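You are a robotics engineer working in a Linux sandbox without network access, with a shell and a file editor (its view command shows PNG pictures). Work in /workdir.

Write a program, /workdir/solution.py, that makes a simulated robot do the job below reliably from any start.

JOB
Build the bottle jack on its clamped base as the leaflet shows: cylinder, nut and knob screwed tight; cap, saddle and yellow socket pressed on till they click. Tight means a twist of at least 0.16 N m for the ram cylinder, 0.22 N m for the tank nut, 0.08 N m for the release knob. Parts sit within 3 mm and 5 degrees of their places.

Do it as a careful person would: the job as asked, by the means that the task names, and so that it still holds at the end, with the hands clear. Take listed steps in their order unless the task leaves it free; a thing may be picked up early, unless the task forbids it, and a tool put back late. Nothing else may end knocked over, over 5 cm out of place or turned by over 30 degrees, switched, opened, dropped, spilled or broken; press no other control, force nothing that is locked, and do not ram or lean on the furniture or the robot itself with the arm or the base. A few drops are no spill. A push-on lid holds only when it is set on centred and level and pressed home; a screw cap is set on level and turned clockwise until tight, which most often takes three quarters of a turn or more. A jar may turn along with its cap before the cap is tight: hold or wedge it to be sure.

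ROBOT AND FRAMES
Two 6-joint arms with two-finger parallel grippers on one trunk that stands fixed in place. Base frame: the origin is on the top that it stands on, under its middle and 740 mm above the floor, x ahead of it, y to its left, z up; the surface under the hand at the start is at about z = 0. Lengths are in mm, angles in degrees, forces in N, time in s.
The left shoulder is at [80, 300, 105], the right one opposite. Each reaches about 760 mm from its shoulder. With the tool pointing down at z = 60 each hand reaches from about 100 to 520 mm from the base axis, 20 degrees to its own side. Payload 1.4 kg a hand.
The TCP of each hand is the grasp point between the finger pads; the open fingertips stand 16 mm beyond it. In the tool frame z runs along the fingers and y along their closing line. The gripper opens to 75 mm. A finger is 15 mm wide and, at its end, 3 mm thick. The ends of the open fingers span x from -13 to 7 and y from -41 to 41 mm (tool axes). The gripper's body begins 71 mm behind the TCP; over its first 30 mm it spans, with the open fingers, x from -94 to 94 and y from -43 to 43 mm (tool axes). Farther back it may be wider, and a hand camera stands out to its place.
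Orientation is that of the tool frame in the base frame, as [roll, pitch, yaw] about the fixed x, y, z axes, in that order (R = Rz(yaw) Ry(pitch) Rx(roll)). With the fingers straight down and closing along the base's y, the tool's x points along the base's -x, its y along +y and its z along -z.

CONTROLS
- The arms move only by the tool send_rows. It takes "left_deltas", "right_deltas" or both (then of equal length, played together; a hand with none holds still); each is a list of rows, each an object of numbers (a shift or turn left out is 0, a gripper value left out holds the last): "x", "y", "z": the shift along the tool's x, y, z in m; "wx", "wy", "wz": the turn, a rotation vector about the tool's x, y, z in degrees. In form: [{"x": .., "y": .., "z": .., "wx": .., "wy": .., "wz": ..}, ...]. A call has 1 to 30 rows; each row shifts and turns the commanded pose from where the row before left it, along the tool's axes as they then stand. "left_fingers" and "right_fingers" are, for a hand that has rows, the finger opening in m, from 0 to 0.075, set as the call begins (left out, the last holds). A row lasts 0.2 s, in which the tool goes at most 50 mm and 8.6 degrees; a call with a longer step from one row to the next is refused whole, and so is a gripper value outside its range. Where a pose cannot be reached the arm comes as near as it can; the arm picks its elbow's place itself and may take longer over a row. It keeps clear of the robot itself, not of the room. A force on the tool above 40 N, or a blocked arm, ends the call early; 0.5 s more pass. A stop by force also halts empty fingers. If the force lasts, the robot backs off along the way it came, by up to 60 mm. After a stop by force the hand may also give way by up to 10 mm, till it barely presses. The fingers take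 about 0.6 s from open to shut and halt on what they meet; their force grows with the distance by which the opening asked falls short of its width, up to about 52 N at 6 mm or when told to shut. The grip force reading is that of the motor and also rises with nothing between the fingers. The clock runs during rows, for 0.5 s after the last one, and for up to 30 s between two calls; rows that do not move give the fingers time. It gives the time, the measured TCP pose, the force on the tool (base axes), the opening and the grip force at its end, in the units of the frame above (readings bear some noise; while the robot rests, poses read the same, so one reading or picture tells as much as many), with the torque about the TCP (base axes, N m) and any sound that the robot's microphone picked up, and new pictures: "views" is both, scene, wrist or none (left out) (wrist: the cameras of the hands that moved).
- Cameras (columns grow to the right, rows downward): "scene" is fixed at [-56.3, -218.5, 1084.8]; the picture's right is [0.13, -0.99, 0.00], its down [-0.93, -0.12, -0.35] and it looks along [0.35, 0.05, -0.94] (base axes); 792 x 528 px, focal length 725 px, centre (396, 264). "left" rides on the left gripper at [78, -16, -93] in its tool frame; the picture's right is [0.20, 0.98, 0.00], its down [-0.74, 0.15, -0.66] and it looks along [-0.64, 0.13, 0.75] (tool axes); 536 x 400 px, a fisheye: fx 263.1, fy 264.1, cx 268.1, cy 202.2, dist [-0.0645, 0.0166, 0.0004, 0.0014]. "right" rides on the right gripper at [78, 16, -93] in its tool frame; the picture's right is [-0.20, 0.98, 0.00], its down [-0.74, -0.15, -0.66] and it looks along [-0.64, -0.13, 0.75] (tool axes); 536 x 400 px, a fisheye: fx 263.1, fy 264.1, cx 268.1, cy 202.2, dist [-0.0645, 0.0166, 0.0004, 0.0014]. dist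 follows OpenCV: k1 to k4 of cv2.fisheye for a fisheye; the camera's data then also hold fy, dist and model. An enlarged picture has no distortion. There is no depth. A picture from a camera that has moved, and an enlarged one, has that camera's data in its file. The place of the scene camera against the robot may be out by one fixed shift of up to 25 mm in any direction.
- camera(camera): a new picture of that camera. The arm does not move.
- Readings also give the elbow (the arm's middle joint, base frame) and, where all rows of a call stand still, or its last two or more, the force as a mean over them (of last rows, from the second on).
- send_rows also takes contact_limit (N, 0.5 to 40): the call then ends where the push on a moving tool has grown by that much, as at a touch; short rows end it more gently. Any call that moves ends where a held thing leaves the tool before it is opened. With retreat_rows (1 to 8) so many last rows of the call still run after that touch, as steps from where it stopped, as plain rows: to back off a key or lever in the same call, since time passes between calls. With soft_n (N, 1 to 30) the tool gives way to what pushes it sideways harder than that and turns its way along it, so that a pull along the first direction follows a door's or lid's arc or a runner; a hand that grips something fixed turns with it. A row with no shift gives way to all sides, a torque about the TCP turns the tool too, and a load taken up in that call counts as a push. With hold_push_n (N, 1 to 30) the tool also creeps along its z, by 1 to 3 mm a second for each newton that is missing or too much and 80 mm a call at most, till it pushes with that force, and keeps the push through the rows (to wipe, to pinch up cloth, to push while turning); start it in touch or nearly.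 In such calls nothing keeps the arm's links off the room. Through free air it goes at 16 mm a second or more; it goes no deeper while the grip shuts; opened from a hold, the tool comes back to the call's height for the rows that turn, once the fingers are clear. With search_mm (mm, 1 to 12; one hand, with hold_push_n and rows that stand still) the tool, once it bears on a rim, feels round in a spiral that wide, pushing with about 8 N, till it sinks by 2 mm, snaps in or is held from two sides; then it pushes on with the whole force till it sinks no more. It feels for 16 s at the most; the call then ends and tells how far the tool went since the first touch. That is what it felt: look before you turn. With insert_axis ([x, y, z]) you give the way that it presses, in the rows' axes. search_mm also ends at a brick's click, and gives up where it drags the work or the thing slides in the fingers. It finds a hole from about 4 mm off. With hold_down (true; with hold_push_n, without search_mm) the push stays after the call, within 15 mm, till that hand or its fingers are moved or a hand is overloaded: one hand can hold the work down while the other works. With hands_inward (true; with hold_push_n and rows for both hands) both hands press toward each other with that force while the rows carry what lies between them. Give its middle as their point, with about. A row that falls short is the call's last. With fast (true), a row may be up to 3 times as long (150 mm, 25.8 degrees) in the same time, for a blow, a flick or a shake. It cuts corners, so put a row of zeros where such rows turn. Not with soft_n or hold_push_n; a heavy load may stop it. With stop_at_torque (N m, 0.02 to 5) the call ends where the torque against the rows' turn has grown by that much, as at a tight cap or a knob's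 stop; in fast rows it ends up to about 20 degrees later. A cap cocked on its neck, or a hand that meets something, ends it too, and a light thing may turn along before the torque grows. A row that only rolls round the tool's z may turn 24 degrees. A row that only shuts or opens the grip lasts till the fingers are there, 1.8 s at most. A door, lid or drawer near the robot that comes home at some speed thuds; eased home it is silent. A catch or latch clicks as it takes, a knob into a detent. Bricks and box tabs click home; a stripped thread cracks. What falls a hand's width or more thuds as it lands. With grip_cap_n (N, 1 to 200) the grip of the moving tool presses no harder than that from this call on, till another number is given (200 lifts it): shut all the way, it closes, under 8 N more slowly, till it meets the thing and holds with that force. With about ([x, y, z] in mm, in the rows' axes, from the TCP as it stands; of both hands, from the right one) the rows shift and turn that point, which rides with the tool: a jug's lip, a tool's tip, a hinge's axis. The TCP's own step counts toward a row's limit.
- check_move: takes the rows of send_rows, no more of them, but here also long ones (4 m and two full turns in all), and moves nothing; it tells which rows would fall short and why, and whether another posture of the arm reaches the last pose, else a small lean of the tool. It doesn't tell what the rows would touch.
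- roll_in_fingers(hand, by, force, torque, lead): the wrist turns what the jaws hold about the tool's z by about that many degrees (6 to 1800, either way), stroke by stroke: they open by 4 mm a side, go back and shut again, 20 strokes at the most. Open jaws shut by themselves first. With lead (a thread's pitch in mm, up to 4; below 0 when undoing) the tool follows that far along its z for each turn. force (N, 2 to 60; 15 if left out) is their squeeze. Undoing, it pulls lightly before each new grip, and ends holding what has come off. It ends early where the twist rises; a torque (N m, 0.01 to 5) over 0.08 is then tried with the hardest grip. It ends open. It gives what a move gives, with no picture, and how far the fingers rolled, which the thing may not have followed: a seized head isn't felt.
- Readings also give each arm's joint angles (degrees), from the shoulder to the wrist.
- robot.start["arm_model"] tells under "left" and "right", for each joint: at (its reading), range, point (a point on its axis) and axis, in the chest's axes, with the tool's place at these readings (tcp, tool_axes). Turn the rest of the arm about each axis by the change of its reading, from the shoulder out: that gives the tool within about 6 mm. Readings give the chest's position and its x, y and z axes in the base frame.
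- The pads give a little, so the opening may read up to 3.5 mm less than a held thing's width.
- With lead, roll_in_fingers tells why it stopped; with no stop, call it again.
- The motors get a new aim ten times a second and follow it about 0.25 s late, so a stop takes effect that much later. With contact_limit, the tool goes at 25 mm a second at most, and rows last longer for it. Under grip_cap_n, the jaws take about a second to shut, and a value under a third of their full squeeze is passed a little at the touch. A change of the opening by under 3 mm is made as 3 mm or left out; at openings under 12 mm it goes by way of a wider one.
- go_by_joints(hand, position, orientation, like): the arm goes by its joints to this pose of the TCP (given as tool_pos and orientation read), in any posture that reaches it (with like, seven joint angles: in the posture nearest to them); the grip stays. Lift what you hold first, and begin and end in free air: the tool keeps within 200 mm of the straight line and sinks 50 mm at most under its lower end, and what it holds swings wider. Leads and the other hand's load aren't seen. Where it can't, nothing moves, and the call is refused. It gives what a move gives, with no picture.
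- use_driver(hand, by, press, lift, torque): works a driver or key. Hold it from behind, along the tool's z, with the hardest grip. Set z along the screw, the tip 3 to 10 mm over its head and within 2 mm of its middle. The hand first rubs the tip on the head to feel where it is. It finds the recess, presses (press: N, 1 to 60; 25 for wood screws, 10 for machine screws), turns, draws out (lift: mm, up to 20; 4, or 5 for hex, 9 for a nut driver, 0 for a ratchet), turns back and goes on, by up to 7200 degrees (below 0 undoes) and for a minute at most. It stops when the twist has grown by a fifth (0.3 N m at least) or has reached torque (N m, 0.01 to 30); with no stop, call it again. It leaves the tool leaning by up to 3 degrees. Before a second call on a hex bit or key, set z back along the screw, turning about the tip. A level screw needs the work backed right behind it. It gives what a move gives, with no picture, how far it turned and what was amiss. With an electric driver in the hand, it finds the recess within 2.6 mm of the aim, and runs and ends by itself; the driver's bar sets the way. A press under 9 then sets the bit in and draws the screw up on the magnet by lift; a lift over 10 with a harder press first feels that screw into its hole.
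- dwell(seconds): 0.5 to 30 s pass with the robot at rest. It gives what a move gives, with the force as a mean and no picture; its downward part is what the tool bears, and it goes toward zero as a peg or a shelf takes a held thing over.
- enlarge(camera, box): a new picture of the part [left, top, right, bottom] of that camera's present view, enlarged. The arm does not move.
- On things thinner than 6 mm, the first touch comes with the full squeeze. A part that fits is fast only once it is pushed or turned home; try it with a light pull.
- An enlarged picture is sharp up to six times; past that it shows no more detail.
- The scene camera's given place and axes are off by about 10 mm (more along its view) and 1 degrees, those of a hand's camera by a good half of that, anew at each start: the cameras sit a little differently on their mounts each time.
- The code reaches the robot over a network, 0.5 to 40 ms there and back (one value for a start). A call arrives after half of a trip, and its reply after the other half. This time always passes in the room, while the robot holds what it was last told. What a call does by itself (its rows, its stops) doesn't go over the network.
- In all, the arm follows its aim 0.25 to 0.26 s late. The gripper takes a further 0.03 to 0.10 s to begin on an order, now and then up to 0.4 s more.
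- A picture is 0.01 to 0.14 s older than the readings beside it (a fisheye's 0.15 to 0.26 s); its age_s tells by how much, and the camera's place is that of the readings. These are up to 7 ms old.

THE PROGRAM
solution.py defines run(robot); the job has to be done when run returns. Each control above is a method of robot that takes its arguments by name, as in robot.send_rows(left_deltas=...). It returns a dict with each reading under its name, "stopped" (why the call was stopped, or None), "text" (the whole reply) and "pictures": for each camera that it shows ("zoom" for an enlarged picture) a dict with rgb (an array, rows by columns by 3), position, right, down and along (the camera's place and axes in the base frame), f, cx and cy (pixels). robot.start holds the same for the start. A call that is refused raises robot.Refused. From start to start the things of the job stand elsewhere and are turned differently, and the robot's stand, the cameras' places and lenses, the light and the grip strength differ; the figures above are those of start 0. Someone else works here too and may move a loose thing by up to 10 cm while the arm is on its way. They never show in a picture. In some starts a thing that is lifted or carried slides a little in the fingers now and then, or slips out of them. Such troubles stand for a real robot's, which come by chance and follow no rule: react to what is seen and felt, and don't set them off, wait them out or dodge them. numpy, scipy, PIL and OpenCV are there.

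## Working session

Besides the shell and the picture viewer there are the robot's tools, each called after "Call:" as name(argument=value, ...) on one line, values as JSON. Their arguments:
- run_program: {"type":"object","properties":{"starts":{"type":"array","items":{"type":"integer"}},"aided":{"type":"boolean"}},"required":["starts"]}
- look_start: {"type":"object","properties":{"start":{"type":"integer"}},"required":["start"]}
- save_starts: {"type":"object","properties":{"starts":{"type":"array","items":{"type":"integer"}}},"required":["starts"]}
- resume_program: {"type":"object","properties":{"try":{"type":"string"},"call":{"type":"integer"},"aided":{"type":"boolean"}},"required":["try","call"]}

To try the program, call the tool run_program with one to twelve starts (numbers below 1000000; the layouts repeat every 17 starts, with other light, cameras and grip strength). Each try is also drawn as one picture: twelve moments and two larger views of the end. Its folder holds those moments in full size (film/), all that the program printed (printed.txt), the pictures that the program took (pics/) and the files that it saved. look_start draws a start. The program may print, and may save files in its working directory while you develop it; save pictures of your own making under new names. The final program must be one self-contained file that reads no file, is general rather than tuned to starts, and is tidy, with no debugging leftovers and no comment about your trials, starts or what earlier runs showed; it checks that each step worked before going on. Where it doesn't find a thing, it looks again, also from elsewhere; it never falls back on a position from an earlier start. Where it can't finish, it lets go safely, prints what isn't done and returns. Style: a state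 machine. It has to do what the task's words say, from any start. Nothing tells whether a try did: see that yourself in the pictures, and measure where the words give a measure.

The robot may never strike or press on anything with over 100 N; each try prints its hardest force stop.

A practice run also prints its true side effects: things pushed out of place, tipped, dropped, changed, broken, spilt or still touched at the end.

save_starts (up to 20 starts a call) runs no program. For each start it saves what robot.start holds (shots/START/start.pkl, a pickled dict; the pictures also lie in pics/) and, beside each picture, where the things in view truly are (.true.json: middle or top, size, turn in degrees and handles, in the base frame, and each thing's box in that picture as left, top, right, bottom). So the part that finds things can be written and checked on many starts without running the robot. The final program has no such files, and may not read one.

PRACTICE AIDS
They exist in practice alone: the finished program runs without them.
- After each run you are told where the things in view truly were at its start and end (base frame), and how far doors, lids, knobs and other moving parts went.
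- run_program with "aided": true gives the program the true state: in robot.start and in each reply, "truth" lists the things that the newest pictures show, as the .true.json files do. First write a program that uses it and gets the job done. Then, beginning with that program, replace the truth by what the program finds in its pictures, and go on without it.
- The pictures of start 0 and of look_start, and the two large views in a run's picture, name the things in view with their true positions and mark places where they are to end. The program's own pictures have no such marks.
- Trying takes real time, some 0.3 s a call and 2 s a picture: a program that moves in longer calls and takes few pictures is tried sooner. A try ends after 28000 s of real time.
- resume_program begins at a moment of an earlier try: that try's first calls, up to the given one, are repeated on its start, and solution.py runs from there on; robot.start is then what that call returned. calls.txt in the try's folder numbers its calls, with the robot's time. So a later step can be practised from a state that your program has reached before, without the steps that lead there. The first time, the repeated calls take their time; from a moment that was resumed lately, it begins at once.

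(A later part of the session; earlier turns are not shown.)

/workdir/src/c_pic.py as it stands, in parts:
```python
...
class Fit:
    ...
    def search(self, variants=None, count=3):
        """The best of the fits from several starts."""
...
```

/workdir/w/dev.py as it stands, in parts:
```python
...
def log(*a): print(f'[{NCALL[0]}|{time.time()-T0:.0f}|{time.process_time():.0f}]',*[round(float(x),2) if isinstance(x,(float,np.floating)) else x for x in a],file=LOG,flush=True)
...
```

```bash
cd /workdir; cat src/c_pic.py
```

```text
# ---------------------------------------------------------------------------
# Pictures, and fitting a shape's edges to them
# ---------------------------------------------------------------------------

CELLS = 12      # silhouette cells to a shape's radius
FAR = 4000.0
UNSEEN = np.float32(0.4)


def ramp(x, low, high):
    return np.clip((x - low) / (high - low), 0, 1)


class Picture:
    """An undistorted picture; points are given in its camera's frame."""

    def __init__(self, data, sharpest=math.inf):
        scale = max(0.5, min(1.0, math.ceil(8 * min(sharpest / data["f"], 1)) / 8))
        self.rgb = cv2.resize(np.ascontiguousarray(data["rgb"]), None, fx=scale, fy=scale, interpolation=cv2.INTER_AREA)
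        self.f, self.centre = scale * data["f"], scale * np.array([data["cx"], data["cy"]]) - 0.5
        self.size = np.array(self.rgb.shape[1::-1])
        self.told = camera_pose(data)
        self.tone = cv2.GaussianBlur(np.sqrt(self.rgb.astype(np.float32) + 12) * 20, (0, 0), 0.8)
        self.maps = {}
        self.grain = max(0.25, float(np.median(np.linalg.norm(np.diff(self.tone[::4], axis=1), axis=2))))

    def project(self, X):
        return self.centre + self.f * X[..., :2] / np.maximum(X[..., 2:], 1.0)

    def ray(self, uv):
        xy = (np.asarray(uv, float) - self.centre) / self.f
        return unit(np.concatenate([xy, np.ones_like(xy[..., :1])], -1))

    def contains(self, uv, border=3):
        return ((uv >= border) & (uv <= self.size - 1 - border)).all(-1)

    def colours(self):
        """How far each pixel shows each colour, from 0 to 1. Green is the table."""
        smooth = cv2.GaussianBlur(self.rgb.astype(np.float32), (0, 0), 0.8)
        (r, g, b), light = np.log(smooth + 6).transpose(2, 0, 1), smooth.mean(2)
        green = ramp(2 * g - r - b, 0.07, 0.15) * ramp(g - r, -0.02, 0.04) * ramp(light, 25, 45)
        table = green > 0.8
        if table.mean() > 0.1:
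            light, r, b = light / np.median(light[table]), r + np.median((g - r)[table]) - 0.15, b + np.median((g - b)[table]) - 0.12
        else:
            light /= 110
        red, plain = ramp(r - g, 0.5, 0.75), ramp(r - b, 0.6, 0.4)
        tan = ramp(r - g, 0.03, 0.1) * ramp(r - b, 0.2, 0.32) * ramp(g - b, 1.3, 1.0) * (1 - red)
        return {"green": green, "any": 1 - green, "red": red, "yellow": ramp(g - b, 0.65, 0.95) * (1 - red), "tan": tan,
                "pale": np.maximum(tan, plain * (1 - green) * ramp(light, 0.9, 1.2)),
                "black": plain * np.maximum((1 - green) * ramp(light, 1.4, 1.15), ramp(light, 0.5, 0.35)),
                "steel": plain * np.maximum(1 - green, ramp(light, 0.8, 0.6)),
                "white": ramp(r - b, 0.36, 0.22) * ramp(light, 1.2, 1.45)}

    def edge_normals(self, X, T):
        along = unit(self.project(X + 0.1 * T) - self.project(X))
        return along[..., ::-1] * (-1, 1)

    def edge_profiles(self, uv, normals, reach):
        """How clearly an edge runs across each normal, from -reach to reach pixels (0 to 1), and its slope."""
        steps = np.arange(-reach - 1, reach + 2)
        along = np.c_[normals[:, 1], -normals[:, 0]]
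        lines = []
        for side in (-2.0, 0.0, 2.0):
            at = (uv[:, None] + steps[:, None] * normals[:, None] + side * along[:, None]).astype(np.float32)
            lines.append(cv2.remap(self.tone, at, None, cv2.INTER_LINEAR, borderMode=cv2.BORDER_REPLICATE))
        mean = sum(lines) / 3
        across = np.linalg.norm(mean[:, 2:] - mean[:, :-2], axis=2) / 2
        lengthwise = np.linalg.norm(lines[2] - lines[0], axis=2)[:, 1:-1] / 4
        return across ** 2 / (across ** 2 + 6 * lengthwise ** 2 + (1.6 * self.grain) ** 2), across

    def nearest_edges(self, uv, normals, spread):
        """Offset along each normal to the likeliest edge, and how clear that edge is."""
        reach = int(2.5 * spread + 2)
        clear, slope = self.edge_profiles(uv, normals, reach)
        steps = np.arange(-reach + 1, reach)
        before, here, after = slope[:, :-2], slope[:, 1:-1], slope[:, 2:]
        worth = clear[:, 1:-1] * here ** 0.5 * np.exp(-0.5 * (steps / (spread + 0.7)) ** 2)
        worth *= (here >= before) & (here > after)
        i, k = np.arange(len(uv)), worth.argmax(1)
        bend = np.minimum(before[i, k] - 2 * here[i, k] + after[i, k], -1e-6)
        offset = steps[k] + np.clip(0.5 * (before[i, k] - after[i, k]) / bend, -0.5, 0.5)
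        return offset, np.where(worth[i, k] > 0, clear[i, k + 1], 0.0)

    def direction_maps(self, shrink):
        """For each of twelve directions, a small map of how clearly an edge faces that way."""
        if shrink not in self.maps:
            w, h = self.size // shrink
            small = cv2.resize(self.tone[:h * shrink, :w * shrink], (w, h), interpolation=cv2.INTER_AREA)
            gx, gy = (cv2.Sobel(small, -1, *d, scale=0.125) for d in ((1, 0), (0, 1)))
            xx, xy, yy = (gx * gx).sum(2), (gx * gy).sum(2), (gy * gy).sum(2)
            energy = xx + yy + 2.5 ** 2 + self.grain ** 2
            maps = []
            for a in np.arange(12) * math.pi / 6:
                facing = np.maximum((xx - yy) * math.cos(a) + 2 * xy * math.sin(a), 0) / energy
                m = (facing * facing / np.maximum((xx + yy) / energy, 1e-3)).astype(np.float32)
                maps.append(cv2.GaussianBlur(m, (0, 0), 0.7))
            busy = cv2.GaussianBlur(sum(maps) / 12, (0, 0), 2.5)
            self.maps[shrink] = np.array(maps) - 0.7 * busy
        return self.maps[shrink]

    @staticmethod
    def map_cells(uv, normals, shrink):
        """Direction, row and column of these samples in the direction maps."""
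        cells = np.round((uv + 0.5) / shrink - 0.5).astype(int)
        facing = np.round(np.arctan2(normals[..., 1], normals[..., 0]) * 12 / math.pi).astype(int) % 12
        return facing, cells[..., 1], cells[..., 0]

    def shift_scores(self, uv, normals, shrink, reach):
        """Mean edge support of these samples for every shift within reach (in shrunk pixels)."""
        n = 2 * reach + 1
        maps, total = np.pad(self.direction_maps(shrink), ((0, 0), (n, n), (n, n))), np.zeros((n, n), np.float32)
        for k, v, u in zip(*self.map_cells(uv + shrink * (reach + 1), normals, shrink)):
            if 0 <= u <= maps.shape[2] - n and 0 <= v <= maps.shape[1] - n:
                total += maps[k, v:v + n, u:u + n]
        return total / max(len(uv), 1)


def camera_pose(data):
    U, _, V = np.linalg.svd(np.column_stack([data["right"], data["down"], data["along"]]))
    return pose(data["position"], U @ V)


class Fit:
    """A shape's pose in a picture's camera frame, refined on the picture's edges.

    `guess` and `cov` are the prior. `hidden(X)` tells which points other things cover, and
    `alike(X)` which of them things of the same colour cover. `score` tells how well the edges
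    agree, `fill` how well the colour fills the outline, and `share` how much is in view.
    """

    def __init__(self, picture, shape, guess, cov, hidden=None, colour=None, alike=None):
        self.picture, self.shape, self.guess = picture, shape, guess
        self.hidden, self.colour, self.alike = hidden, colour, alike
        self.prior = np.linalg.inv(cov)
        self.T, self.info, self.pull = guess, np.zeros((6, 6)), np.zeros(6)
        self.score, self.fill, self.share = 0.0, 0.0, 0.0
        self.middle = apply(guess, shape.middle)
        self.extent = picture.f * shape.radius / max(self.middle[2], 30)
        self.shrink = int(np.clip(self.extent / 35, 1, 5))
        J = self.jacobian(np.array([self.middle] * 2), np.eye(2), guess)
        self.scatter = J @ cov @ J.T + 0.01 * np.eye(2)
        self.gain = cov @ J.T @ np.linalg.inv(self.scatter)

    def samples(self, T, covered=True):
        X, tangents = self.shape.visible_edges(inv(T)[:3, 3])
        X, tangents = apply(T, X), tangents @ T[:3, :3].T
        keep = (X[:, 2] > 15) & (np.abs((unit(X) * tangents).sum(1)) < 0.985)
        if covered:
            keep &= self.picture.contains(self.picture.project(X))
            if self.hidden and keep.any():
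                keep[keep] = ~self.hidden(X[keep])
            self.share = float(keep.mean()) if len(keep) else 0.0
        return X[keep], self.picture.edge_normals(X[keep], tangents[keep])

    def jacobian(self, X, normals, T):
        if self.shape.glossy:
            X = apply(T, apply(inv(T), X) * EZ)
        g = np.c_[normals, -(normals * X[:, :2]).sum(1) / X[:, 2]] * (self.picture.f / X[:, 2:])
        return np.c_[g, np.radians(np.cross(X - T[:3, 3], g))]

    def solve(self, J, offsets, weights, T):
        info = (J.T * weights) @ J
        pull = (J.T * weights) @ offsets
        return np.linalg.solve(info + self.prior, pull - self.prior @ twist_between(self.guess, T)), info, pull

    def refine(self, spreads=(4, 2.5, 1.5, 1, 0.8)):
        for spread in spreads:
            X, normals = self.samples(self.T)
            if len(X) < 12:
                self.score = 0.0
                return self
            offsets, clear = self.picture.nearest_edges(self.picture.project(X), normals, spread)
            J, left = self.jacobian(X, normals, self.T), offsets
            trust = 1 / (0.6 ** 2 + 0.07 ** 2 * len(X))
            for width in (1.5, 0.9, 0.6, 0.45):
                agree = clear / (1 + (left / (width * spread + 0.5)) ** 2) ** 2
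                step, self.info, pull = self.solve(J, offsets, agree * trust, self.T)
                left = offsets - J @ step
            self.T, self.pull = twisted(self.T, step), pull - self.info @ step
            self.score = float(np.mean(clear * np.exp(-0.5 * (left / 1.3) ** 2)))
        return self

    def shifts(self, step, limit):
        """The grid of pixel shifts that the prior allows, and how unlikely each is."""
        cov = self.scatter + step ** 2 * np.eye(2)
        reach = int(min(3.2 * math.sqrt(cov.diagonal().max()) / step, limit))
        shifts = step * np.stack(np.meshgrid(*[np.arange(-reach, reach + 1)] * 2), -1)
        return shifts, 0.008 * ((shifts @ np.linalg.inv(cov)) * shifts).sum(-1)

    def edge_starts(self, variants, count):
        """The likeliest poses, found by sliding the edges of each variant over the picture."""
        (shifts, unlikely), found = self.shifts(self.shrink, 260 / self.shrink), []
        for T in variants:
            X, normals = self.samples(T, covered=len(shifts) < 30)
            if len(X) < 12:
                continue
            X, normals = X[::len(X) // 250 + 1], normals[::len(X) // 250 + 1]
            scores = self.picture.shift_scores(self.picture.project(X), normals, self.shrink, len(shifts) // 2) - unlikely
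            peaks = np.argwhere(scores >= cv2.dilate(scores, np.ones((5, 5))))
            for v, u in peaks[np.argsort(-scores[tuple(peaks.T)])[:count]]:
                found.append((scores[v, u], twisted(T, self.gain @ shifts[v, u])))
        found.sort(key=lambda f: -f[0])
        return [T for score, T in found[:count] if score > 0.75 * found[0][0]]

    def window(self):
        """A coarse grid of sight lines around the guess, and how far each shows the thing's colour."""
        picture, step = self.picture, self.extent / CELLS
        half = len(self.shifts(step, 3 * CELLS)[0]) // 2 + 18
        uv = picture.project(self.middle) + step * np.stack(np.meshgrid(*[np.arange(-half, half + 1)] * 2), -1)
        colour = cv2.blur(picture.colours[self.colour], (int(step / 2) | 1,) * 2)
        colour, rays = cv2.remap(colour, uv.astype(np.float32), None, cv2.INTER_LINEAR), picture.ray(uv)
        flat = rays.reshape(-1, 3)
        unseen = (self.hidden(flat * norm(self.middle)) | self.alike(flat * FAR)).reshape(colour.shape)
        return rays, np.where(unseen | ~picture.contains(uv, 0), UNSEEN, colour)

    def in_sight(self):
        """The share of the silhouette and its fringe whose colour can be judged."""
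        return float((np.abs(self.stencil(self.T, self.window[0])) * (self.window[1] != UNSEEN)).sum() / 2)

    def stencil(self, T, rays):
        """Weights that average over the shape's silhouette, less the average over its fringe."""
        X, eye = apply(inv(T), FAR * rays.reshape(-1, 3)), inv(T)[:3, 3]
        inside = self.shape.hides(X, eye, 0, self.shape.plain).reshape(rays.shape[:2]).astype(np.float32)
        whole = self.shape.hides(X, eye, 0).reshape(inside.shape) if self.shape.plain else inside > 0
        fringe = cv2.dilate(inside, cv2.getStructuringElement(cv2.MORPH_ELLIPSE, (5, 5))) * ~whole
        return inside / max(inside.sum(), 1) - fringe / max(fringe.sum(), 1)

    def table_within(self):
        """The share of the whole silhouette in which the bare table shows."""
        rays = self.window[0].reshape(-1, 3)
        uv = self.picture.project(rays[self.shape.hides(apply(inv(self.T), FAR * rays), inv(self.T)[:3, 3], 0)])
        u, v = np.round(uv[self.picture.contains(uv)]).astype(int).T
        return float(self.picture.colours["green"][v, u].sum() / max(len(uv), 1))

    def colour_starts(self, variants):
        """For each variant, how well and where its silhouette fits the colour best; the best first."""
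        (rays, colour), found = self.window, []
        shifts, unlikely = self.shifts(self.extent / CELLS, 3 * CELLS)
        reach = len(shifts) // 2
        for T in variants:
            scores = cv2.matchTemplate(colour, self.stencil(T, rays[reach:-reach, reach:-reach]), cv2.TM_CCORR) - unlikely
            found.append((float(scores.max()), twisted(T, self.gain @ shifts.reshape(-1, 2)[scores.argmax()])))
        return sorted(found, key=lambda f: -f[0])

    def merit(self):
        if self.colour:
            self.fill = float((self.stencil(self.T, self.window[0]) * self.window[1]).sum())
        if self.shape.plain:
            self.fill -= 2 * max(self.table_within() - 0.08, 0)
        off = twist_between(self.guess, self.T)
        return self.score * min(1.0, 0.6 + self.share) + 0.6 * self.fill - 0.003 * off @ self.prior @ off

    def search(self, variants=None, count=3):
        """The best of the fits from several starts."""
        variants, shrink, fits = variants or [self.guess], self.shrink, []
        starts = self.edge_starts(variants, count)
        if self.colour:
            starts += [T for score, T in self.colour_starts(variants)[:1] if score > 0.4]
        for self.T in starts:
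            self.refine([2.0 * shrink, 1.3 * shrink, 0.8 * shrink + 0.5, 0.4 * shrink + 0.6])
            fits.append((self.merit(), self.T))
        if fits:
            self.T = max(fits, key=lambda fit: fit[0])[1]
            self.refine((1.5, 1, 0.8)).merit()
        return self

    def good(self):
        return self.share > 0.15 and self.score > (0.3 if self.fill > 0.7 else 0.42)


def spreads(*sigmas):
    return np.diag(np.square(np.array(sigmas, float)))
```

```bash
cd /workdir; cat > w/stat.py <<'E'
import re,glob,sys,collections,numpy as np
D=collections.defaultdict(list)
for pat in sys.argv[1:]:
  for f in sorted(glob.glob(f'/workdir/runs/{pat}*/log.txt')):
    st=''
    for l in open(f):
        m=re.search(r'STATE (\w+)',l)
        if m: st=m[1]
        m=re.match(r'\[(\d+)\|.*\] (sight \w+|held) (\w+) ([-\d.]+) ([-\d.]+) ([-\d.]+) ',l)
        if m: D[m[3],m[2].split()[0],st].append((float(m[4]),float(m[5]),float(m[6]),f.split('/')[3][:12]+':'+m[1]))
for k in sorted(D):
    A=np.array([v[:3] for v in D[k]]);p=np.percentile(A,[0,10,50],axis=0).round(2)
    print(*k,len(A),'score',p[:,0],'fill',p[:,1],'share',p[:,2],D[k][(A[:,0]+A[:,1]).argmin()][3])
E
python3 w/stat.py 026
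```

```text
cap held carry 24 score [0.61 0.64 0.74] fill [0.32 0.36 0.52] share [0.54 0.6  0.66] 026_start110:288
cap held take 8 score [0.65 0.71 0.74] fill [0.38 0.49 0.68] share [0.61 0.61 0.66] 026_start113:282
cap sight check 8 score [0.77 0.8  0.82] fill [0.52 0.54 0.59] share [1. 1. 1.] 026_start109:301
cap sight take 42 score [0.32 0.73 0.77] fill [0.33 0.38 0.74] share [0.6  0.66 1.  ] 026_start108:284
cylinder held carry 24 score [0.6  0.6  0.67] fill [0.26 0.34 0.44] share [0.71 0.75 0.82] 026_start120:384
cylinder held take 8 score [0.62 0.67 0.7 ] fill [0.26 0.39 0.55] share [0.76 0.77 0.82] 026_start109:375
cylinder sight carry 16 score [0.   0.69 0.76] fill [0.01 0.06 0.22] share [0.02 0.13 0.44] 026_start120:492
cylinder sight check 22 score [0.59 0.64 0.71] fill [0.12 0.23 0.3 ] share [0.52 0.72 0.76] 026_start120:539
cylinder sight take 24 score [0.58 0.65 0.69] fill [0.31 0.44 0.65] share [0.76 0.79 1.  ] 026_start109:372
knob held carry 30 score [0.46 0.58 0.63] fill [0.04 0.48 0.64] share [0.64 0.68 0.76] 026_start110:111
knob held take 10 score [0.48 0.55 0.6 ] fill [0.45 0.6  0.69] share [0.72 0.75 0.78] 026_start113:109
knob sight check 10 score [0.6  0.62 0.64] fill [0.17 0.76 0.88] share [0.81 0.82 0.84] 026_start110:247
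knob sight take 30 score [0.52 0.54 0.62] fill [0.62 0.67 0.92] share [0.72 0.77 1.  ] 026_start110:88
nut held carry 18 score [0.49 0.55 0.58] fill [0.38 0.41 0.74] share [0.77 0.81 0.93] 026_start114:616
nut held take 7 score [0.62 0.64 0.67] fill [0.57 0.58 0.6 ] share [0.92 0.92 0.93] 026_start120:620
nut sight check 7 score [0.65 0.66 0.68] fill [0.45 0.46 0.48] share [0.82 0.83 0.88] 026_start115:755
nut sight take 24 score [0.55 0.58 0.64] fill [0.38 0.55 0.84] share [0.76 0.86 1.  ] 026_start114:744
plunger held carry 15 score [0.26 0.39 0.63] fill [-0.22 -0.21 -0.06] share [0.31 0.36 0.72] 026_start109:850
plunger held take 5 score [0.71 0.72 0.74] fill [-0.02 -0.02  0.09] share [0.71 0.71 0.76] 026_start110:824
plunger sight check 5 score [0.63 0.65 0.7 ] fill [0.07 0.08 0.1 ] share [0.62 0.62 0.62] 026_start115:876
plunger sight seek 2 score [0.8  0.8  0.81] fill [-0.05 -0.05 -0.04] share [0.7 0.7 0.7] 026_start114:890
plunger sight survey 10 score [0.63 0.69 0.76] fill [-0.31 -0.16  0.05] share [0.51 0.57 0.67] 026_start110:52
plunger sight take 21 score [0.32 0.58 0.72] fill [-0.08 -0.05  0.06] share [0.36 0.38 0.68] 026_start114:850
ram held carry 27 score [0.4  0.45 0.61] fill [-0.02  0.03  0.06] share [0.44 0.49 0.86] 026_start120:534
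ram held take 8 score [0.48 0.56 0.63] fill [0.08 0.08 0.13] share [0.74 0.82 0.9 ] 026_start120:483
ram sight carry 22 score [0.56 0.59 0.66] fill [0.05 0.05 0.07] share [0.09 0.11 0.28] 026_start111:613
ram sight check 28 score [0.   0.24 0.57] fill [-0.05  0.    0.1 ] share [0.01 0.1  0.58] 026_start109:800
ram sight seek 1 score [0.71 0.71 0.71] fill [0.18 0.18 0.18] share [0.76 0.76 0.76] 026_start108:574
ram sight survey 10 score [0.62 0.66 0.73] fill [0.05 0.06 0.2 ] share [0.4  0.6  0.83] 026_start108:63
ram sight take 28 score [0.52 0.56 0.62] fill [-0.07 -0.01  0.06] share [0.58 0.7  0.82] 026_start115:462
saddle held carry 15 score [0.63 0.67 0.74] fill [0.01 0.01 0.05] share [0.62 0.62 0.65] 026_start114:812
saddle held take 5 score [0.7  0.72 0.76] fill [0.33 0.42 0.57] share [0.62 0.63 0.65] 026_start114:788
saddle sight check 7 score [0.71 0.71 0.72] fill [0.04 0.05 0.26] share [1. 1. 1.] 026_start114:824
saddle sight take 16 score [0.17 0.63 0.76] fill [-0.05  0.36  0.72] share [0.65 0.68 1.  ] 026_start111:729
seal held carry 31 score [0.8  0.84 0.9 ] fill [-0.04 -0.04  0.19] share [0.67 0.68 0.92] 026_start113:379
seal held recover 1 score [0.8 0.8 0.8] fill [-0.04 -0.04 -0.04] share [0.67 0.67 0.67] 026_start113:364
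seal held take 8 score [0.85 0.87 0.9 ] fill [0.   0.06 0.16] share [0.92 0.92 0.92] 026_start108:383
seal sight check 8 score [0.77 0.78 0.82] fill [-0.01  0.06  0.16] share [0.59 0.61 0.7 ] 026_start113:384
seal sight survey 12 score [0.19 0.22 0.89] fill [0.01 0.02 0.06] share [0.56 0.91 1.  ] 026_start113:59
seal sight take 24 score [0.86 0.89 0.92] fill [0.04 0.04 0.05] share [0.92 0.92 1.  ] 026_start108:373
socket held carry 15 score [0.76 0.77 0.8 ] fill [0.37 0.38 0.75] share [0.67 0.67 0.76] 026_start109:880
socket held take 5 score [0.75 0.77 0.82] fill [0.39 0.49 0.72] share [0.66 0.69 0.75] 026_start111:870
socket sight check 6 score [0.6  0.66 0.75] fill [0.62 0.72 0.92] share [0.98 0.98 1.  ] 026_start109:910
socket sight take 15 score [0.62 0.65 0.79] fill [0.44 0.58 0.88] share [0.67 0.75 1.  ] 026_start111:867
tank held carry 105 score [0.64 0.69 0.79] fill [0.08 0.09 0.11] share [0.71 0.8  0.91] 026_start113:1191
tank held put_aside 5 score [0.87 0.87 0.88] fill [0.6  0.66 0.79] share [0.79 0.84 0.92] 026_start113:741
tank held recover 11 score [0.55 0.82 0.88] fill [0.12 0.22 0.26] share [0.87 0.91 0.93] 026_start113:1029
tank held take 13 score [0.76 0.8  0.89] fill [0.73 0.78 0.86] share [0.86 0.88 0.89] 026_start109:561
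tank sight check 7 score [0.79 0.8  0.82] fill [0.16 0.16 0.2 ] share [0.74 0.76 0.82] 026_start115:568
tank sight take 39 score [0.74 0.81 0.86] fill [0.73 0.8  0.89] share [0.85 0.88 0.98] 026_start109:558
```

```bash
cd /workdir/w; cat ov.py; ls ../runs/026_start113*/ov | grep -E "rest|seal" | head -30 | tr '\n' ' '; grep -h "found" ../runs/026_start113*/log.txt | cut -c1-90; python3 ov.py 026_start113 319 321 330 335 379 384
```

```text
from lib import *
run=glob.glob(f'/workdir/runs/{sys.argv[1]}*')[0]
fs=sorted(glob.glob(run+'/ov/*.jpg'));sel=[]
for a in sys.argv[2:]:
    lo,_,hi=a.partition('-');sel+=[f for f in fs if int(lo)<=int(os.path.basename(f)[:4])<=int(hi or lo)]
n=len(sel);cols=min(n,3 if n<=6 else 4 if n<=12 else 6);s=min(450,1300//cols)
grid([cv2.imread(f) for f in sel],cols,(s,s))
0042_rest_x.jpg 0045_seal.jpg 0055_seal.jpg 0059_seal.jpg 0060_seal_x.jpg 0314_seal_loc.jpg 0314_seal_x.jpg 0316_seal_loc.jpg 0316_seal_x.jpg 0319_seal.jpg 0321_seal.jpg 0330_seal.jpg 0333_seal_held.jpg 0335_seal_held.jpg 0339_seal_held.jpg 0348_seal_held.jpg 0351_seal_held.jpg 0354_seal_held.jpg 0357_seal_held.jpg 0360_seal_held.jpg 0364_seal_held.jpg 0367_seal_held.jpg 0371_seal_held.jpg 0379_seal_held.jpg 0384_seal.jpg [6|12|2] found jack [386.36 -24.91   0.  ] -90.02
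[40|75|6] found leaflet [ 618.23 -271.8     0.  ] -95.96
[41|77|7] found rack [408.33 153.95   0.  ] -95.03
[42|79|7] found rest [ 445.98 -242.15    0.  ] 91.04
[43|81|8] found ram [401.21 154.37   6.  ] -95.03
[44|82|8] found plunger [343.47 159.72   6.  ] -95.03
[46|86|8] found tank [168.53 151.42   0.  ] 0.15
[47|88|9] found socket [491.61  19.33   0.  ] -50.8
[48|91|10] found nut [218.01  66.11   0.  ] -5.99
[49|93|10] found cylinder [218.86 -61.13   0.  ] -0.03
[50|96|11] found saddle [ 342.41 -214.37    0.  ] -0.05
[51|98|12] found cap [280.18 -49.2    0.  ] 0.0
[52|100|13] found knob [ 350.36 -282.13    0.  ] -0.14
[60|116|15] found seal [ 319.88 -394.62   12.  ] 1.21
```

View /workdir/w/t.png

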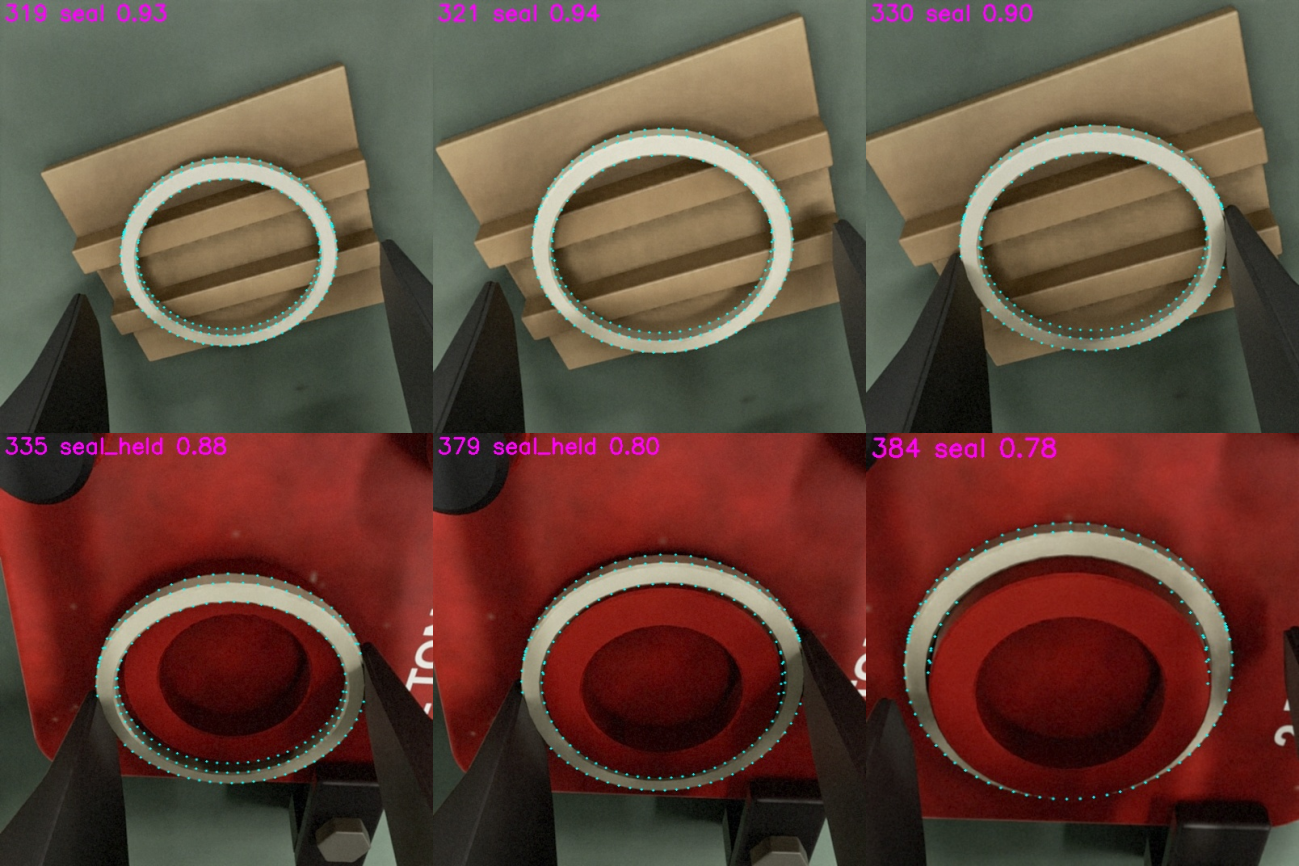

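```bash
cd /workdir/w; ../w/lg 026_start113 41 62 | cut -c1-200; ../w/lg 026_start113 540 700 | grep -E "STATE|entered|stalled|CHECK|held|PLAN|SETB" | cut -c1-140 | head -40; ls ../runs/026_start113*/ov | awk -F_ '$1>440 && $1<660' | tr '\n' ' '
```

```text
41 examine scene rack [408.53 154.11 -0.49] [(0.81, 0.91, 1.0, 0), (0.55, 0.91, 1.0, 0)]
41 found rack [408.33 153.95 0.] -95.03
42 examine scene rest [446.07 -242.15 -0.2] [(0.45, 0.7, 1.0, 0), (0.28, 0.59, 1.0, 0), (0.19, 0.55, 1.0, 0), (0.15, 0.56, 1.0, 0), (0.15, 0.55, 1.0, 0)]
42 found rest [445.98 -242.15 0.] 91.04
43 sight scene ram 0.72 0.21 0.85 [-0.15 -0.2 0.01 -0.1 -0.01 -0.01]
43 found ram [401.21 154.37 6.] -95.03
44 sight scene plunger 0.78 0.02 0.7 [-0.12 0.07 0.01 0.02 0.01 0.01]
44 found plunger [343.47 159.72 6.] -95.03
45 sight scene seal 0.22 0.07 1.0 [1.83 12.69 -0.3 0.02 -0.03 0.36]
46 examine scene tank [168.77 151.77 -1.09] [(0.95, 0.93, 1.0, 0)]
46 found tank [168.53 151.42 0.] 0.15
47 examine scene socket [491.63 19.34 -0.06] [(0.65, 0.95, 1.0, 0), (0.53, 0.9, 1.0, 0)]
47 found socket [491.61 19.33 0.] -50.8
48 examine scene nut [218. 66.1 0.05] [(0.81, 0.89, 1.0, 0), (0.81, 0.88, 1.0, 0), (0.56, 0.88, 1.0, 0), (0.5, 0.81, 1.0, 180), (0.5, 0.81, 1.0, 180)]
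48 found nut [218.01 66.11 0.] -5.99
49 examine scene cylinder [219.05 -61.01 -0.74] [(0.76, 0.77, 1.0, 0)]
49 found cylinder [218.86 -61.13 0.] -0.03
50 examine scene saddle [342.62 -214.34 -0.58] [(0.79, 0.96, 1.0, 0), (0.75, 0.96, 1.0, 180)]
50 found saddle [342.41 -214.37 0.] -0.05
51 examine scene cap [280.35 -49.1 -0.55] [(0.83, 0.93, 1.0, 0), (0.61, 0.93, 1.0, 180), (0.3, 0.82, 1.0, 90), (0.27, 0.81, 1.0, 90), (0.25, 0.82, 1.0, 90)]
51 found cap [280.18 -49.2 0.] 0.0
52 examine scene knob [350.53 -282.12 -0.49] [(0.74, 0.91, 1.0, 0), (0.32, 0.75, 1.0, 68), (0.26, 0.74, 1.0, 68), (0.24, 0.67, 1.0, 68), (0.27, 0.47, 1.0, 68)]
52 found knob [350.36 -282.13 0.] -0.14
53 > l 15 90.1 [-154.7 -93.1 244.8] tilt [31.5 12.4] F [-0.3 1. 0.8] L [-0.9 -0.8 -0.6] Tz -0.03 w 74.8 0.0
54 wide left
55 sight left seal 0.24 0.02 0.91 [-5.27 7.71 -2.86 0.32 0.17 0.1]
56 > l 12 93.7 [137. -181.4 268.3] tilt [28.9 -10.8] F [-2.5 3.4 -2.8] L [-1.6 -0.5 -1.4] Tz 0.05 w 74.8 0.1
57 wide left
58 examine left stand [315.42 -397.55 -2.88] [(0.38, 0.72, 1.0, 0), (0.34, 0.63, 1.0, 0), (0.24, 0.56, 1.0, 0), (0.15, 0.55, 1.0, 0), (0.14, 0.55, 1.0, 0)]
59 sight left seal 0.19 0.03 0.56 [-0.67 11.7 -1.95 0.41 0.07 0.49]
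60 examine left seal [321.44 -397.26 7.82] [(0.86, 0.75, 1.0, 1)]
60 found seal [319.88 -394.62 12.] 1.21
61 > l 20 99.8 [-263.7 -15.9 177.1] tilt [50.6 9.4] F [-0.4 0.5 0.8] L [0. 0.6 -1.1] Tz 0.04 w 74.8 0.0
62 wide left
542 held ram 0.63 0.06 0.86 [-0.11 0.03 0. 0.01 0.06 0.]
553 entered [-0.04 0.11 108.08] [-0.43 0.22 17.81]
573 held ram 0.44 0.08 0.46 [-0.04 0.03 0.01 0.07 -0.02 -0.01]
573 stalled [0.48 1.68 -0.09] -0.0
573 STATE fasten ram
576 STATE check ram
579 CHECK ram [0.69 0.39 -0.52 0.81 0.73 0.21]
579 STATE next_part ram
579 STATE locate tank
585 STATE plan tank
585 PLAN tank -0.96 [('right', 40, np.float64(80.0), [381.0, -10.0, 22.0], 0)]
585 STATE take tank
599 held tank 0.81 0.86 0.88 [0.67 -0.48 0.04 -0.08 -0.2 0.04]
599 STATE carry tank
601 held tank 0.83 0.85 0.88 [-0.1 0.21 -0.02 0.19 0.16 -0.]
611 held tank 0.69 0.35 0.79 [0.1 -0.16 -0.08 -0.06 -0.01 0.01]
624 entered [-0.53 1.02 8.94] [-0.32 0.57 22.4]
626 held tank 0.7 0.34 0.8 [-0.23 -0.19 0.03 -0.02 0.04 -0.]
626 stalled [-0.61 1.01 8.67] -0.0
634 held tank 0.78 0.34 0.89 [-3.38 -2.96 -0.44 -1.9 2.08 0.01]
634 stalled [-6.19 5.48 8.1] -0.0
642 held tank 0.78 0.35 0.9 [-2.01 -1.88 -0.1 -1.43 1.48 0.]
642 stalled [-6.69 5.74 8.22] -0.0
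650 held tank 0.77 0.35 0.9 [-1.89 -1.75 -0.06 -1.35 1.46 -0.]
650 stalled [-6.56 6.26 8.36] -0.0
659 held tank 0.76 0.36 0.93 [-2.33 -2.31 -0.1 -1.74 1.79 -0.01]
659 stalled [-6.13 6.74 8.09] -0.0
659 SETBACK carry the tank does not go onto its seat
659 STATE recover tank
667 held tank 0.89 0.85 0.93 [0.15 0.22 0.02 0.04 0.04 0.]
667 STATE carry tank
669 held tank 0.86 0.89 0.94 [-0.16 -0.03 0.01 -0.07 0.22 -0.01]
679 held tank 0.74 0.38 0.91 [-0.05 -0.3 -0.06 -0.23 0.03 -0.]
694 entered [-1.09 1.19 8.43] [-0.38 0.06 22.21]
698 held tank 0.75 0.36 0.96 [-2.36 -2.25 -0.04 -1.56 1.59 -0.01]
698 stalled [-5.57 7.02 7.94] -0.0
0511_jack.jpg 0512_cylinder.jpg 0516_ram_loc.jpg 0516_ram_x.jpg 0518_ram_loc.jpg 0518_ram_x.jpg 0522_ram.jpg 0524_ram.jpg 0528_ram.jpg 0535_ram_held.jpg 0537_ram_held.jpg 0538_jack.jpg 0539_cylinder.jpg 0542_ram_held.jpg 0543_jack.jpg 0544_cylinder.jpg 0573_ram_held.jpg 0577_jack.jpg 0578_cylinder.jpg 0579_ram.jpg 0582_tank_loc.jpg 0582_tank_x.jpg 0585_tank_loc.jpg 0585_tank_x.jpg 0588_tank.jpg 0590_tank.jpg 0596_tank.jpg 0599_tank_held.jpg 0601_tank_held.jpg 0602_jack.jpg 0611_tank_held.jpg 0612_jack.jpg 0626_tank_held.jpg 0634_tank_held.jpg 0642_tank_held.jpg 0650_tank_held.jpg 0659_tank_held.jpg 
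```

```bash
cd /workdir/w; ../w/lg 026_start113 396 440 | cut -c1-150 | head -50;  ls ../runs/026_start113*/ov | awk -F_ '$1>390 && $1<440' | tr '\n' ' '; python3 ov.py 026_start113 42 402-412 511
```

```text
396 > r 7 692.7 [56.1 -169. 107.2] tilt [-17.2 10.4] F [0.9 0. 1.5] L [0.9 0.1 5.3] Tz 0.02 w 48.1 0.2
397 sight right cylinder 0.59 0.55 1.0 [-0.14 -0.22 1.04 -0.37 0.17 -0.33]
398 > r 5 694.4 [48.1 -163.5 85.1] tilt [-16.8 10.] F [0.5 0.6 0.6] L [0.8 -0.2 5.4] Tz 0.01 w 48.1 0.0
399 > r 3 695.5 [48.1 -163.5 84.7] tilt [-16.7 10.] F [-1. -1.1 -0.6] L [1.2 0.2 6.7] Tz -0.02 w 48.1 0.1
400 > r 3 696.6 [47.3 -163.1 85.6] tilt [-16.8 10.] F [-1.1 -2. -1.8] L [1.5 -0.3 7.1] Tz -0.01 w 48.1 0.0
401 > r 3 cap=55 fingers=0.0 697.9 [46.4 -162.2 85.5] tilt [-16.5 10.] F [-0.6 -1.3 -0.4] L [-0.2 -0.6 7.1] Tz 0.02 w 31.6 51.9
402 sight right cylinder 0.58 0.46 0.96 [-0.36 0.68 -0.85 -0.77 0.71 -0.07]
403 > r 4 699.5 [47.3 -163.4 0.1] tilt [-0.9 0.6] F [1.1 1.5 -0.9] L [2.7 3.3 4.6] Tz -0.01 w 31.6 52.1
404 > r 6 701.2 [49.3 -165.1 19.2] tilt [-1.4 1.] F [-0.9 -1.4 -4.5] L [3.9 4.5 6.4] Tz 0.03 w 31.6 51.6
405 held cylinder 0.62 0.44 0.97 [0.7 0.15 -0.13 0.1 -0.02 0.02]
405 STATE carry cylinder
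406 > r 13 704.7 [2.3 -2.5 44.1] tilt [-0.8 0.2] F [0.8 0.4 -1.4] L [4.3 3.8 3.7] Tz -0.02 w 31.6 51.8
407 held cylinder 0.6 0.42 0.96 [-0.02 -0.12 0.07 0. 0.02 0.]
408 jack right 0.73 0.59 [0.02 0.18 0.59 -0.12 -0.02 0.]
409 > r 4 706.5 [-1.2 -0.2 31.1] tilt [0.1 0.5] F [2.6 2.5 -1.4] L [3.4 2.7 8.6] Tz 0.0 w 31.6 51.5
410 > r 3 707.6 [-0.8 0.3 31.1] tilt [0.1 0.4] F [-1.1 -0.2 -2.8] L [3.4 2.3 9.] Tz 0.02 w 31.6 52.3
411 held cylinder 0.6 0.37 0.96 [-0.02 -0.02 -0. -0.02 0.02 0.]
412 jack right 0.73 0.59 [-0.01 0.17 0.47 -0.14 -0.02 0.02]
413 > r 3 709.0 [-0. 0.2 29.7] tilt [-0. 0.5] F [2.7 2.6 -1.2] L [3.2 2.5 9.1] Tz -0.01 w 31.6 51.5
414 > r 3 710.1 [-0.7 0.9 29.4] tilt [0.1 0.4] F [0.6 1.2 -2.] L [2.8 2.3 8.1] Tz -0.03 w 31.6 51.7
415 > r 3 711.3 [-0.2 0.4 26.5] tilt [0.1 0.4] F [2.5 2. -1.7] L [2.7 2.3 9.7] Tz -0.04 w 31.6 51.9
416 > r 3 712.4 [-0.3 0.8 25.5] tilt [0.2 0.3] F [3.2 2.1 -0.8] L [2.4 2.3 9.5] Tz 0.02 w 31.6 51.6
417 > r 3 713.5 [-0.6 1.2 24.2] tilt [0.2 0.3] F [2.3 1.6 -1.8] L [1.5 1.9 9.4] Tz -0.02 w 31.6 52.5
418 > r 3 714.6 [-2. 1.7 23.] tilt [0.6 -0.] F [4.8 3.9 -0.6] L [0.6 0.6 9.4] Tz 0.0 w 31.6 52.1
418 entered [-1.71 1.55 5.08] [-0.34 0.18 17.93]
419 > r 3 715.7 [-2. 1.7 22.9] tilt [0.6 -0.] F [4.6 3.6 1.1] L [1.2 0.7 7.5] Tz 0.01 w 31.6 52.3
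420 > r 3 716.9 [-2.3 1.7 23.] tilt [0.7 -0.1] F [3. 2.2 0.8] L [1.4 1. 5.4] Tz 0.06 w 31.6 51.9
421 > r 3 718.0 [-2.6 1.9 22.8] tilt [0.9 -0.2] F [4. 3. 1.4] L [1.5 1.3 3.7] Tz 0.03 w 31.6 51.5
422 > r 3 719.1 [-2.5 1.9 22.8] tilt [0.9 -0.2] F [3.8 2.5 2.7] L [1.8 1.5 1.7] Tz 0.03 w 31.6 52.1
423 held cylinder 0.61 0.32 0.93 [-0.3 -1.83 0. -0.31 -0.19 -0.01]
423 stalled [-0.4 1.39 4.88] -0.0
423 STATE fasten cylinder
424 > r 20 723.8 [-0.1 0.5 22.4] tilt [0.2 -0.2] F [-1.4 -1.2 0.9] L [-1.9 -0.8 -7.1] Tz 0.04 w 31.6 52.0
424 stroke 4.88 4.43 0.04 105.0 900.0
425 > r 4 725.1 [-0.4 0.3 22.7] tilt [0.3 -0.1] F [3.2 2.6 1.8] L [-0.1 -0. -0.3] Tz -0.01 w 31.6 51.8
426 > r 3 cap=200 fingers=0.042 726.4 [0. -0.1 22.2] tilt [0.2 -0.] F [1.9 2.1 1.] L [0.1 0.4 0.1] Tz 0.0 w 42.6 0.1
427 > r 16 730.1 [-2.2 -1.7 23.7] tilt [0.1 -0.] F [0.8 1.3 0.6] L [1. -0.9 -0.8] Tz 0.03 w 42.6 0.1
428 > r 3 731.2 [-0.4 0.4 23.2] tilt [0.1 -0.1] F [0.4 0.7 1.1] L [0.9 -0.9 -1.6] Tz 0.01 w 42.6 0.0
429 > r 3 cap=55 fingers=0.0 732.5 [-0.6 0.9 23.] tilt [0.2 -0.3] F [0.8 0.9 1.2] L [0.6 -1. -1.4] Tz -0.02 w 31.3 52.1
430 > r 20 737.1 [0.7 0.9 22.] tilt [0.4 0.3] F [-5.8 -6.8 0.] L [-2.1 -0.7 -7.1] Tz 0.07 w 31.3 52.2
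430 stroke 4.44 4.03 0.07 105.0 795.0
431 > r 4 738.4 [0.5 1. 22.5] tilt [0.5 0.2] F [-2.5 -1.6 0.1] L [-0.1 -0. -0.5] Tz 0.03 w 31.3 52.2
432 > r 3 cap=200 fingers=0.042 739.7 [0.4 0.7 22.2] tilt [0.4 0.4] F [-2.3 -1.6 -0.8] L [-0.2 0.1 -0.2] Tz -0.01 w 42.3 0.1
433 > r 16 743.4 [-1.6 -1.4 21.3] tilt [0.3 0.1] F [0.7 0.7 -0.4] L [0.6 -0.1 1.2] Tz -0.01 w 42.3 0.1
434 > r 3 744.5 [0.7 0.3 21.3] tilt [0.2 0.] F [-2.6 -1.4 -1.4] L [0.4 1. 1.8] Tz 0.0 w 42.3 0.0
435 > r 3 cap=55 fingers=0.0 745.9 [0.5 0.5 21.5] tilt [0.2 0.] F [-2.3 -1.6 -0.4] L [0.5 0.5 1.6] Tz -0.02 w 31.6 52.2
436 > r 20 750.5 [-0.1 -1.2 20.7] tilt [0.4 0.8] F [-5.3 -6.8 -0.6] L [-1. -1.2 -6.4] Tz 0.03 w 31.6 51.8
436 stroke 4.01 2.76 0.03 105.0 690.0
437 > r 4 751.8 [-0.6 -1.8 21.] tilt [0.4 1.] F [-0.4 0.2 0.4] L [-0.3 0.3 -0.3] Tz 0.04 w 31.6 52.0
438 > r 3 cap=200 fingers=0.042 753.1 [-0.5 -1.9 21.] tilt [0.4 1.] F [-0.2 0.2 0.1] L [-0.1 0.2 -0.3] Tz 0.0 w 42.6 0.0
0394_cylinder.jpg 0397_cylinder.jpg 0402_cylinder.jpg 0405_cylinder_held.jpg 0407_cylinder_held.jpg 0408_jack.jpg 0411_cylinder_held.jpg 0412_jack.jpg 0423_cylinder_held.jpg 
```

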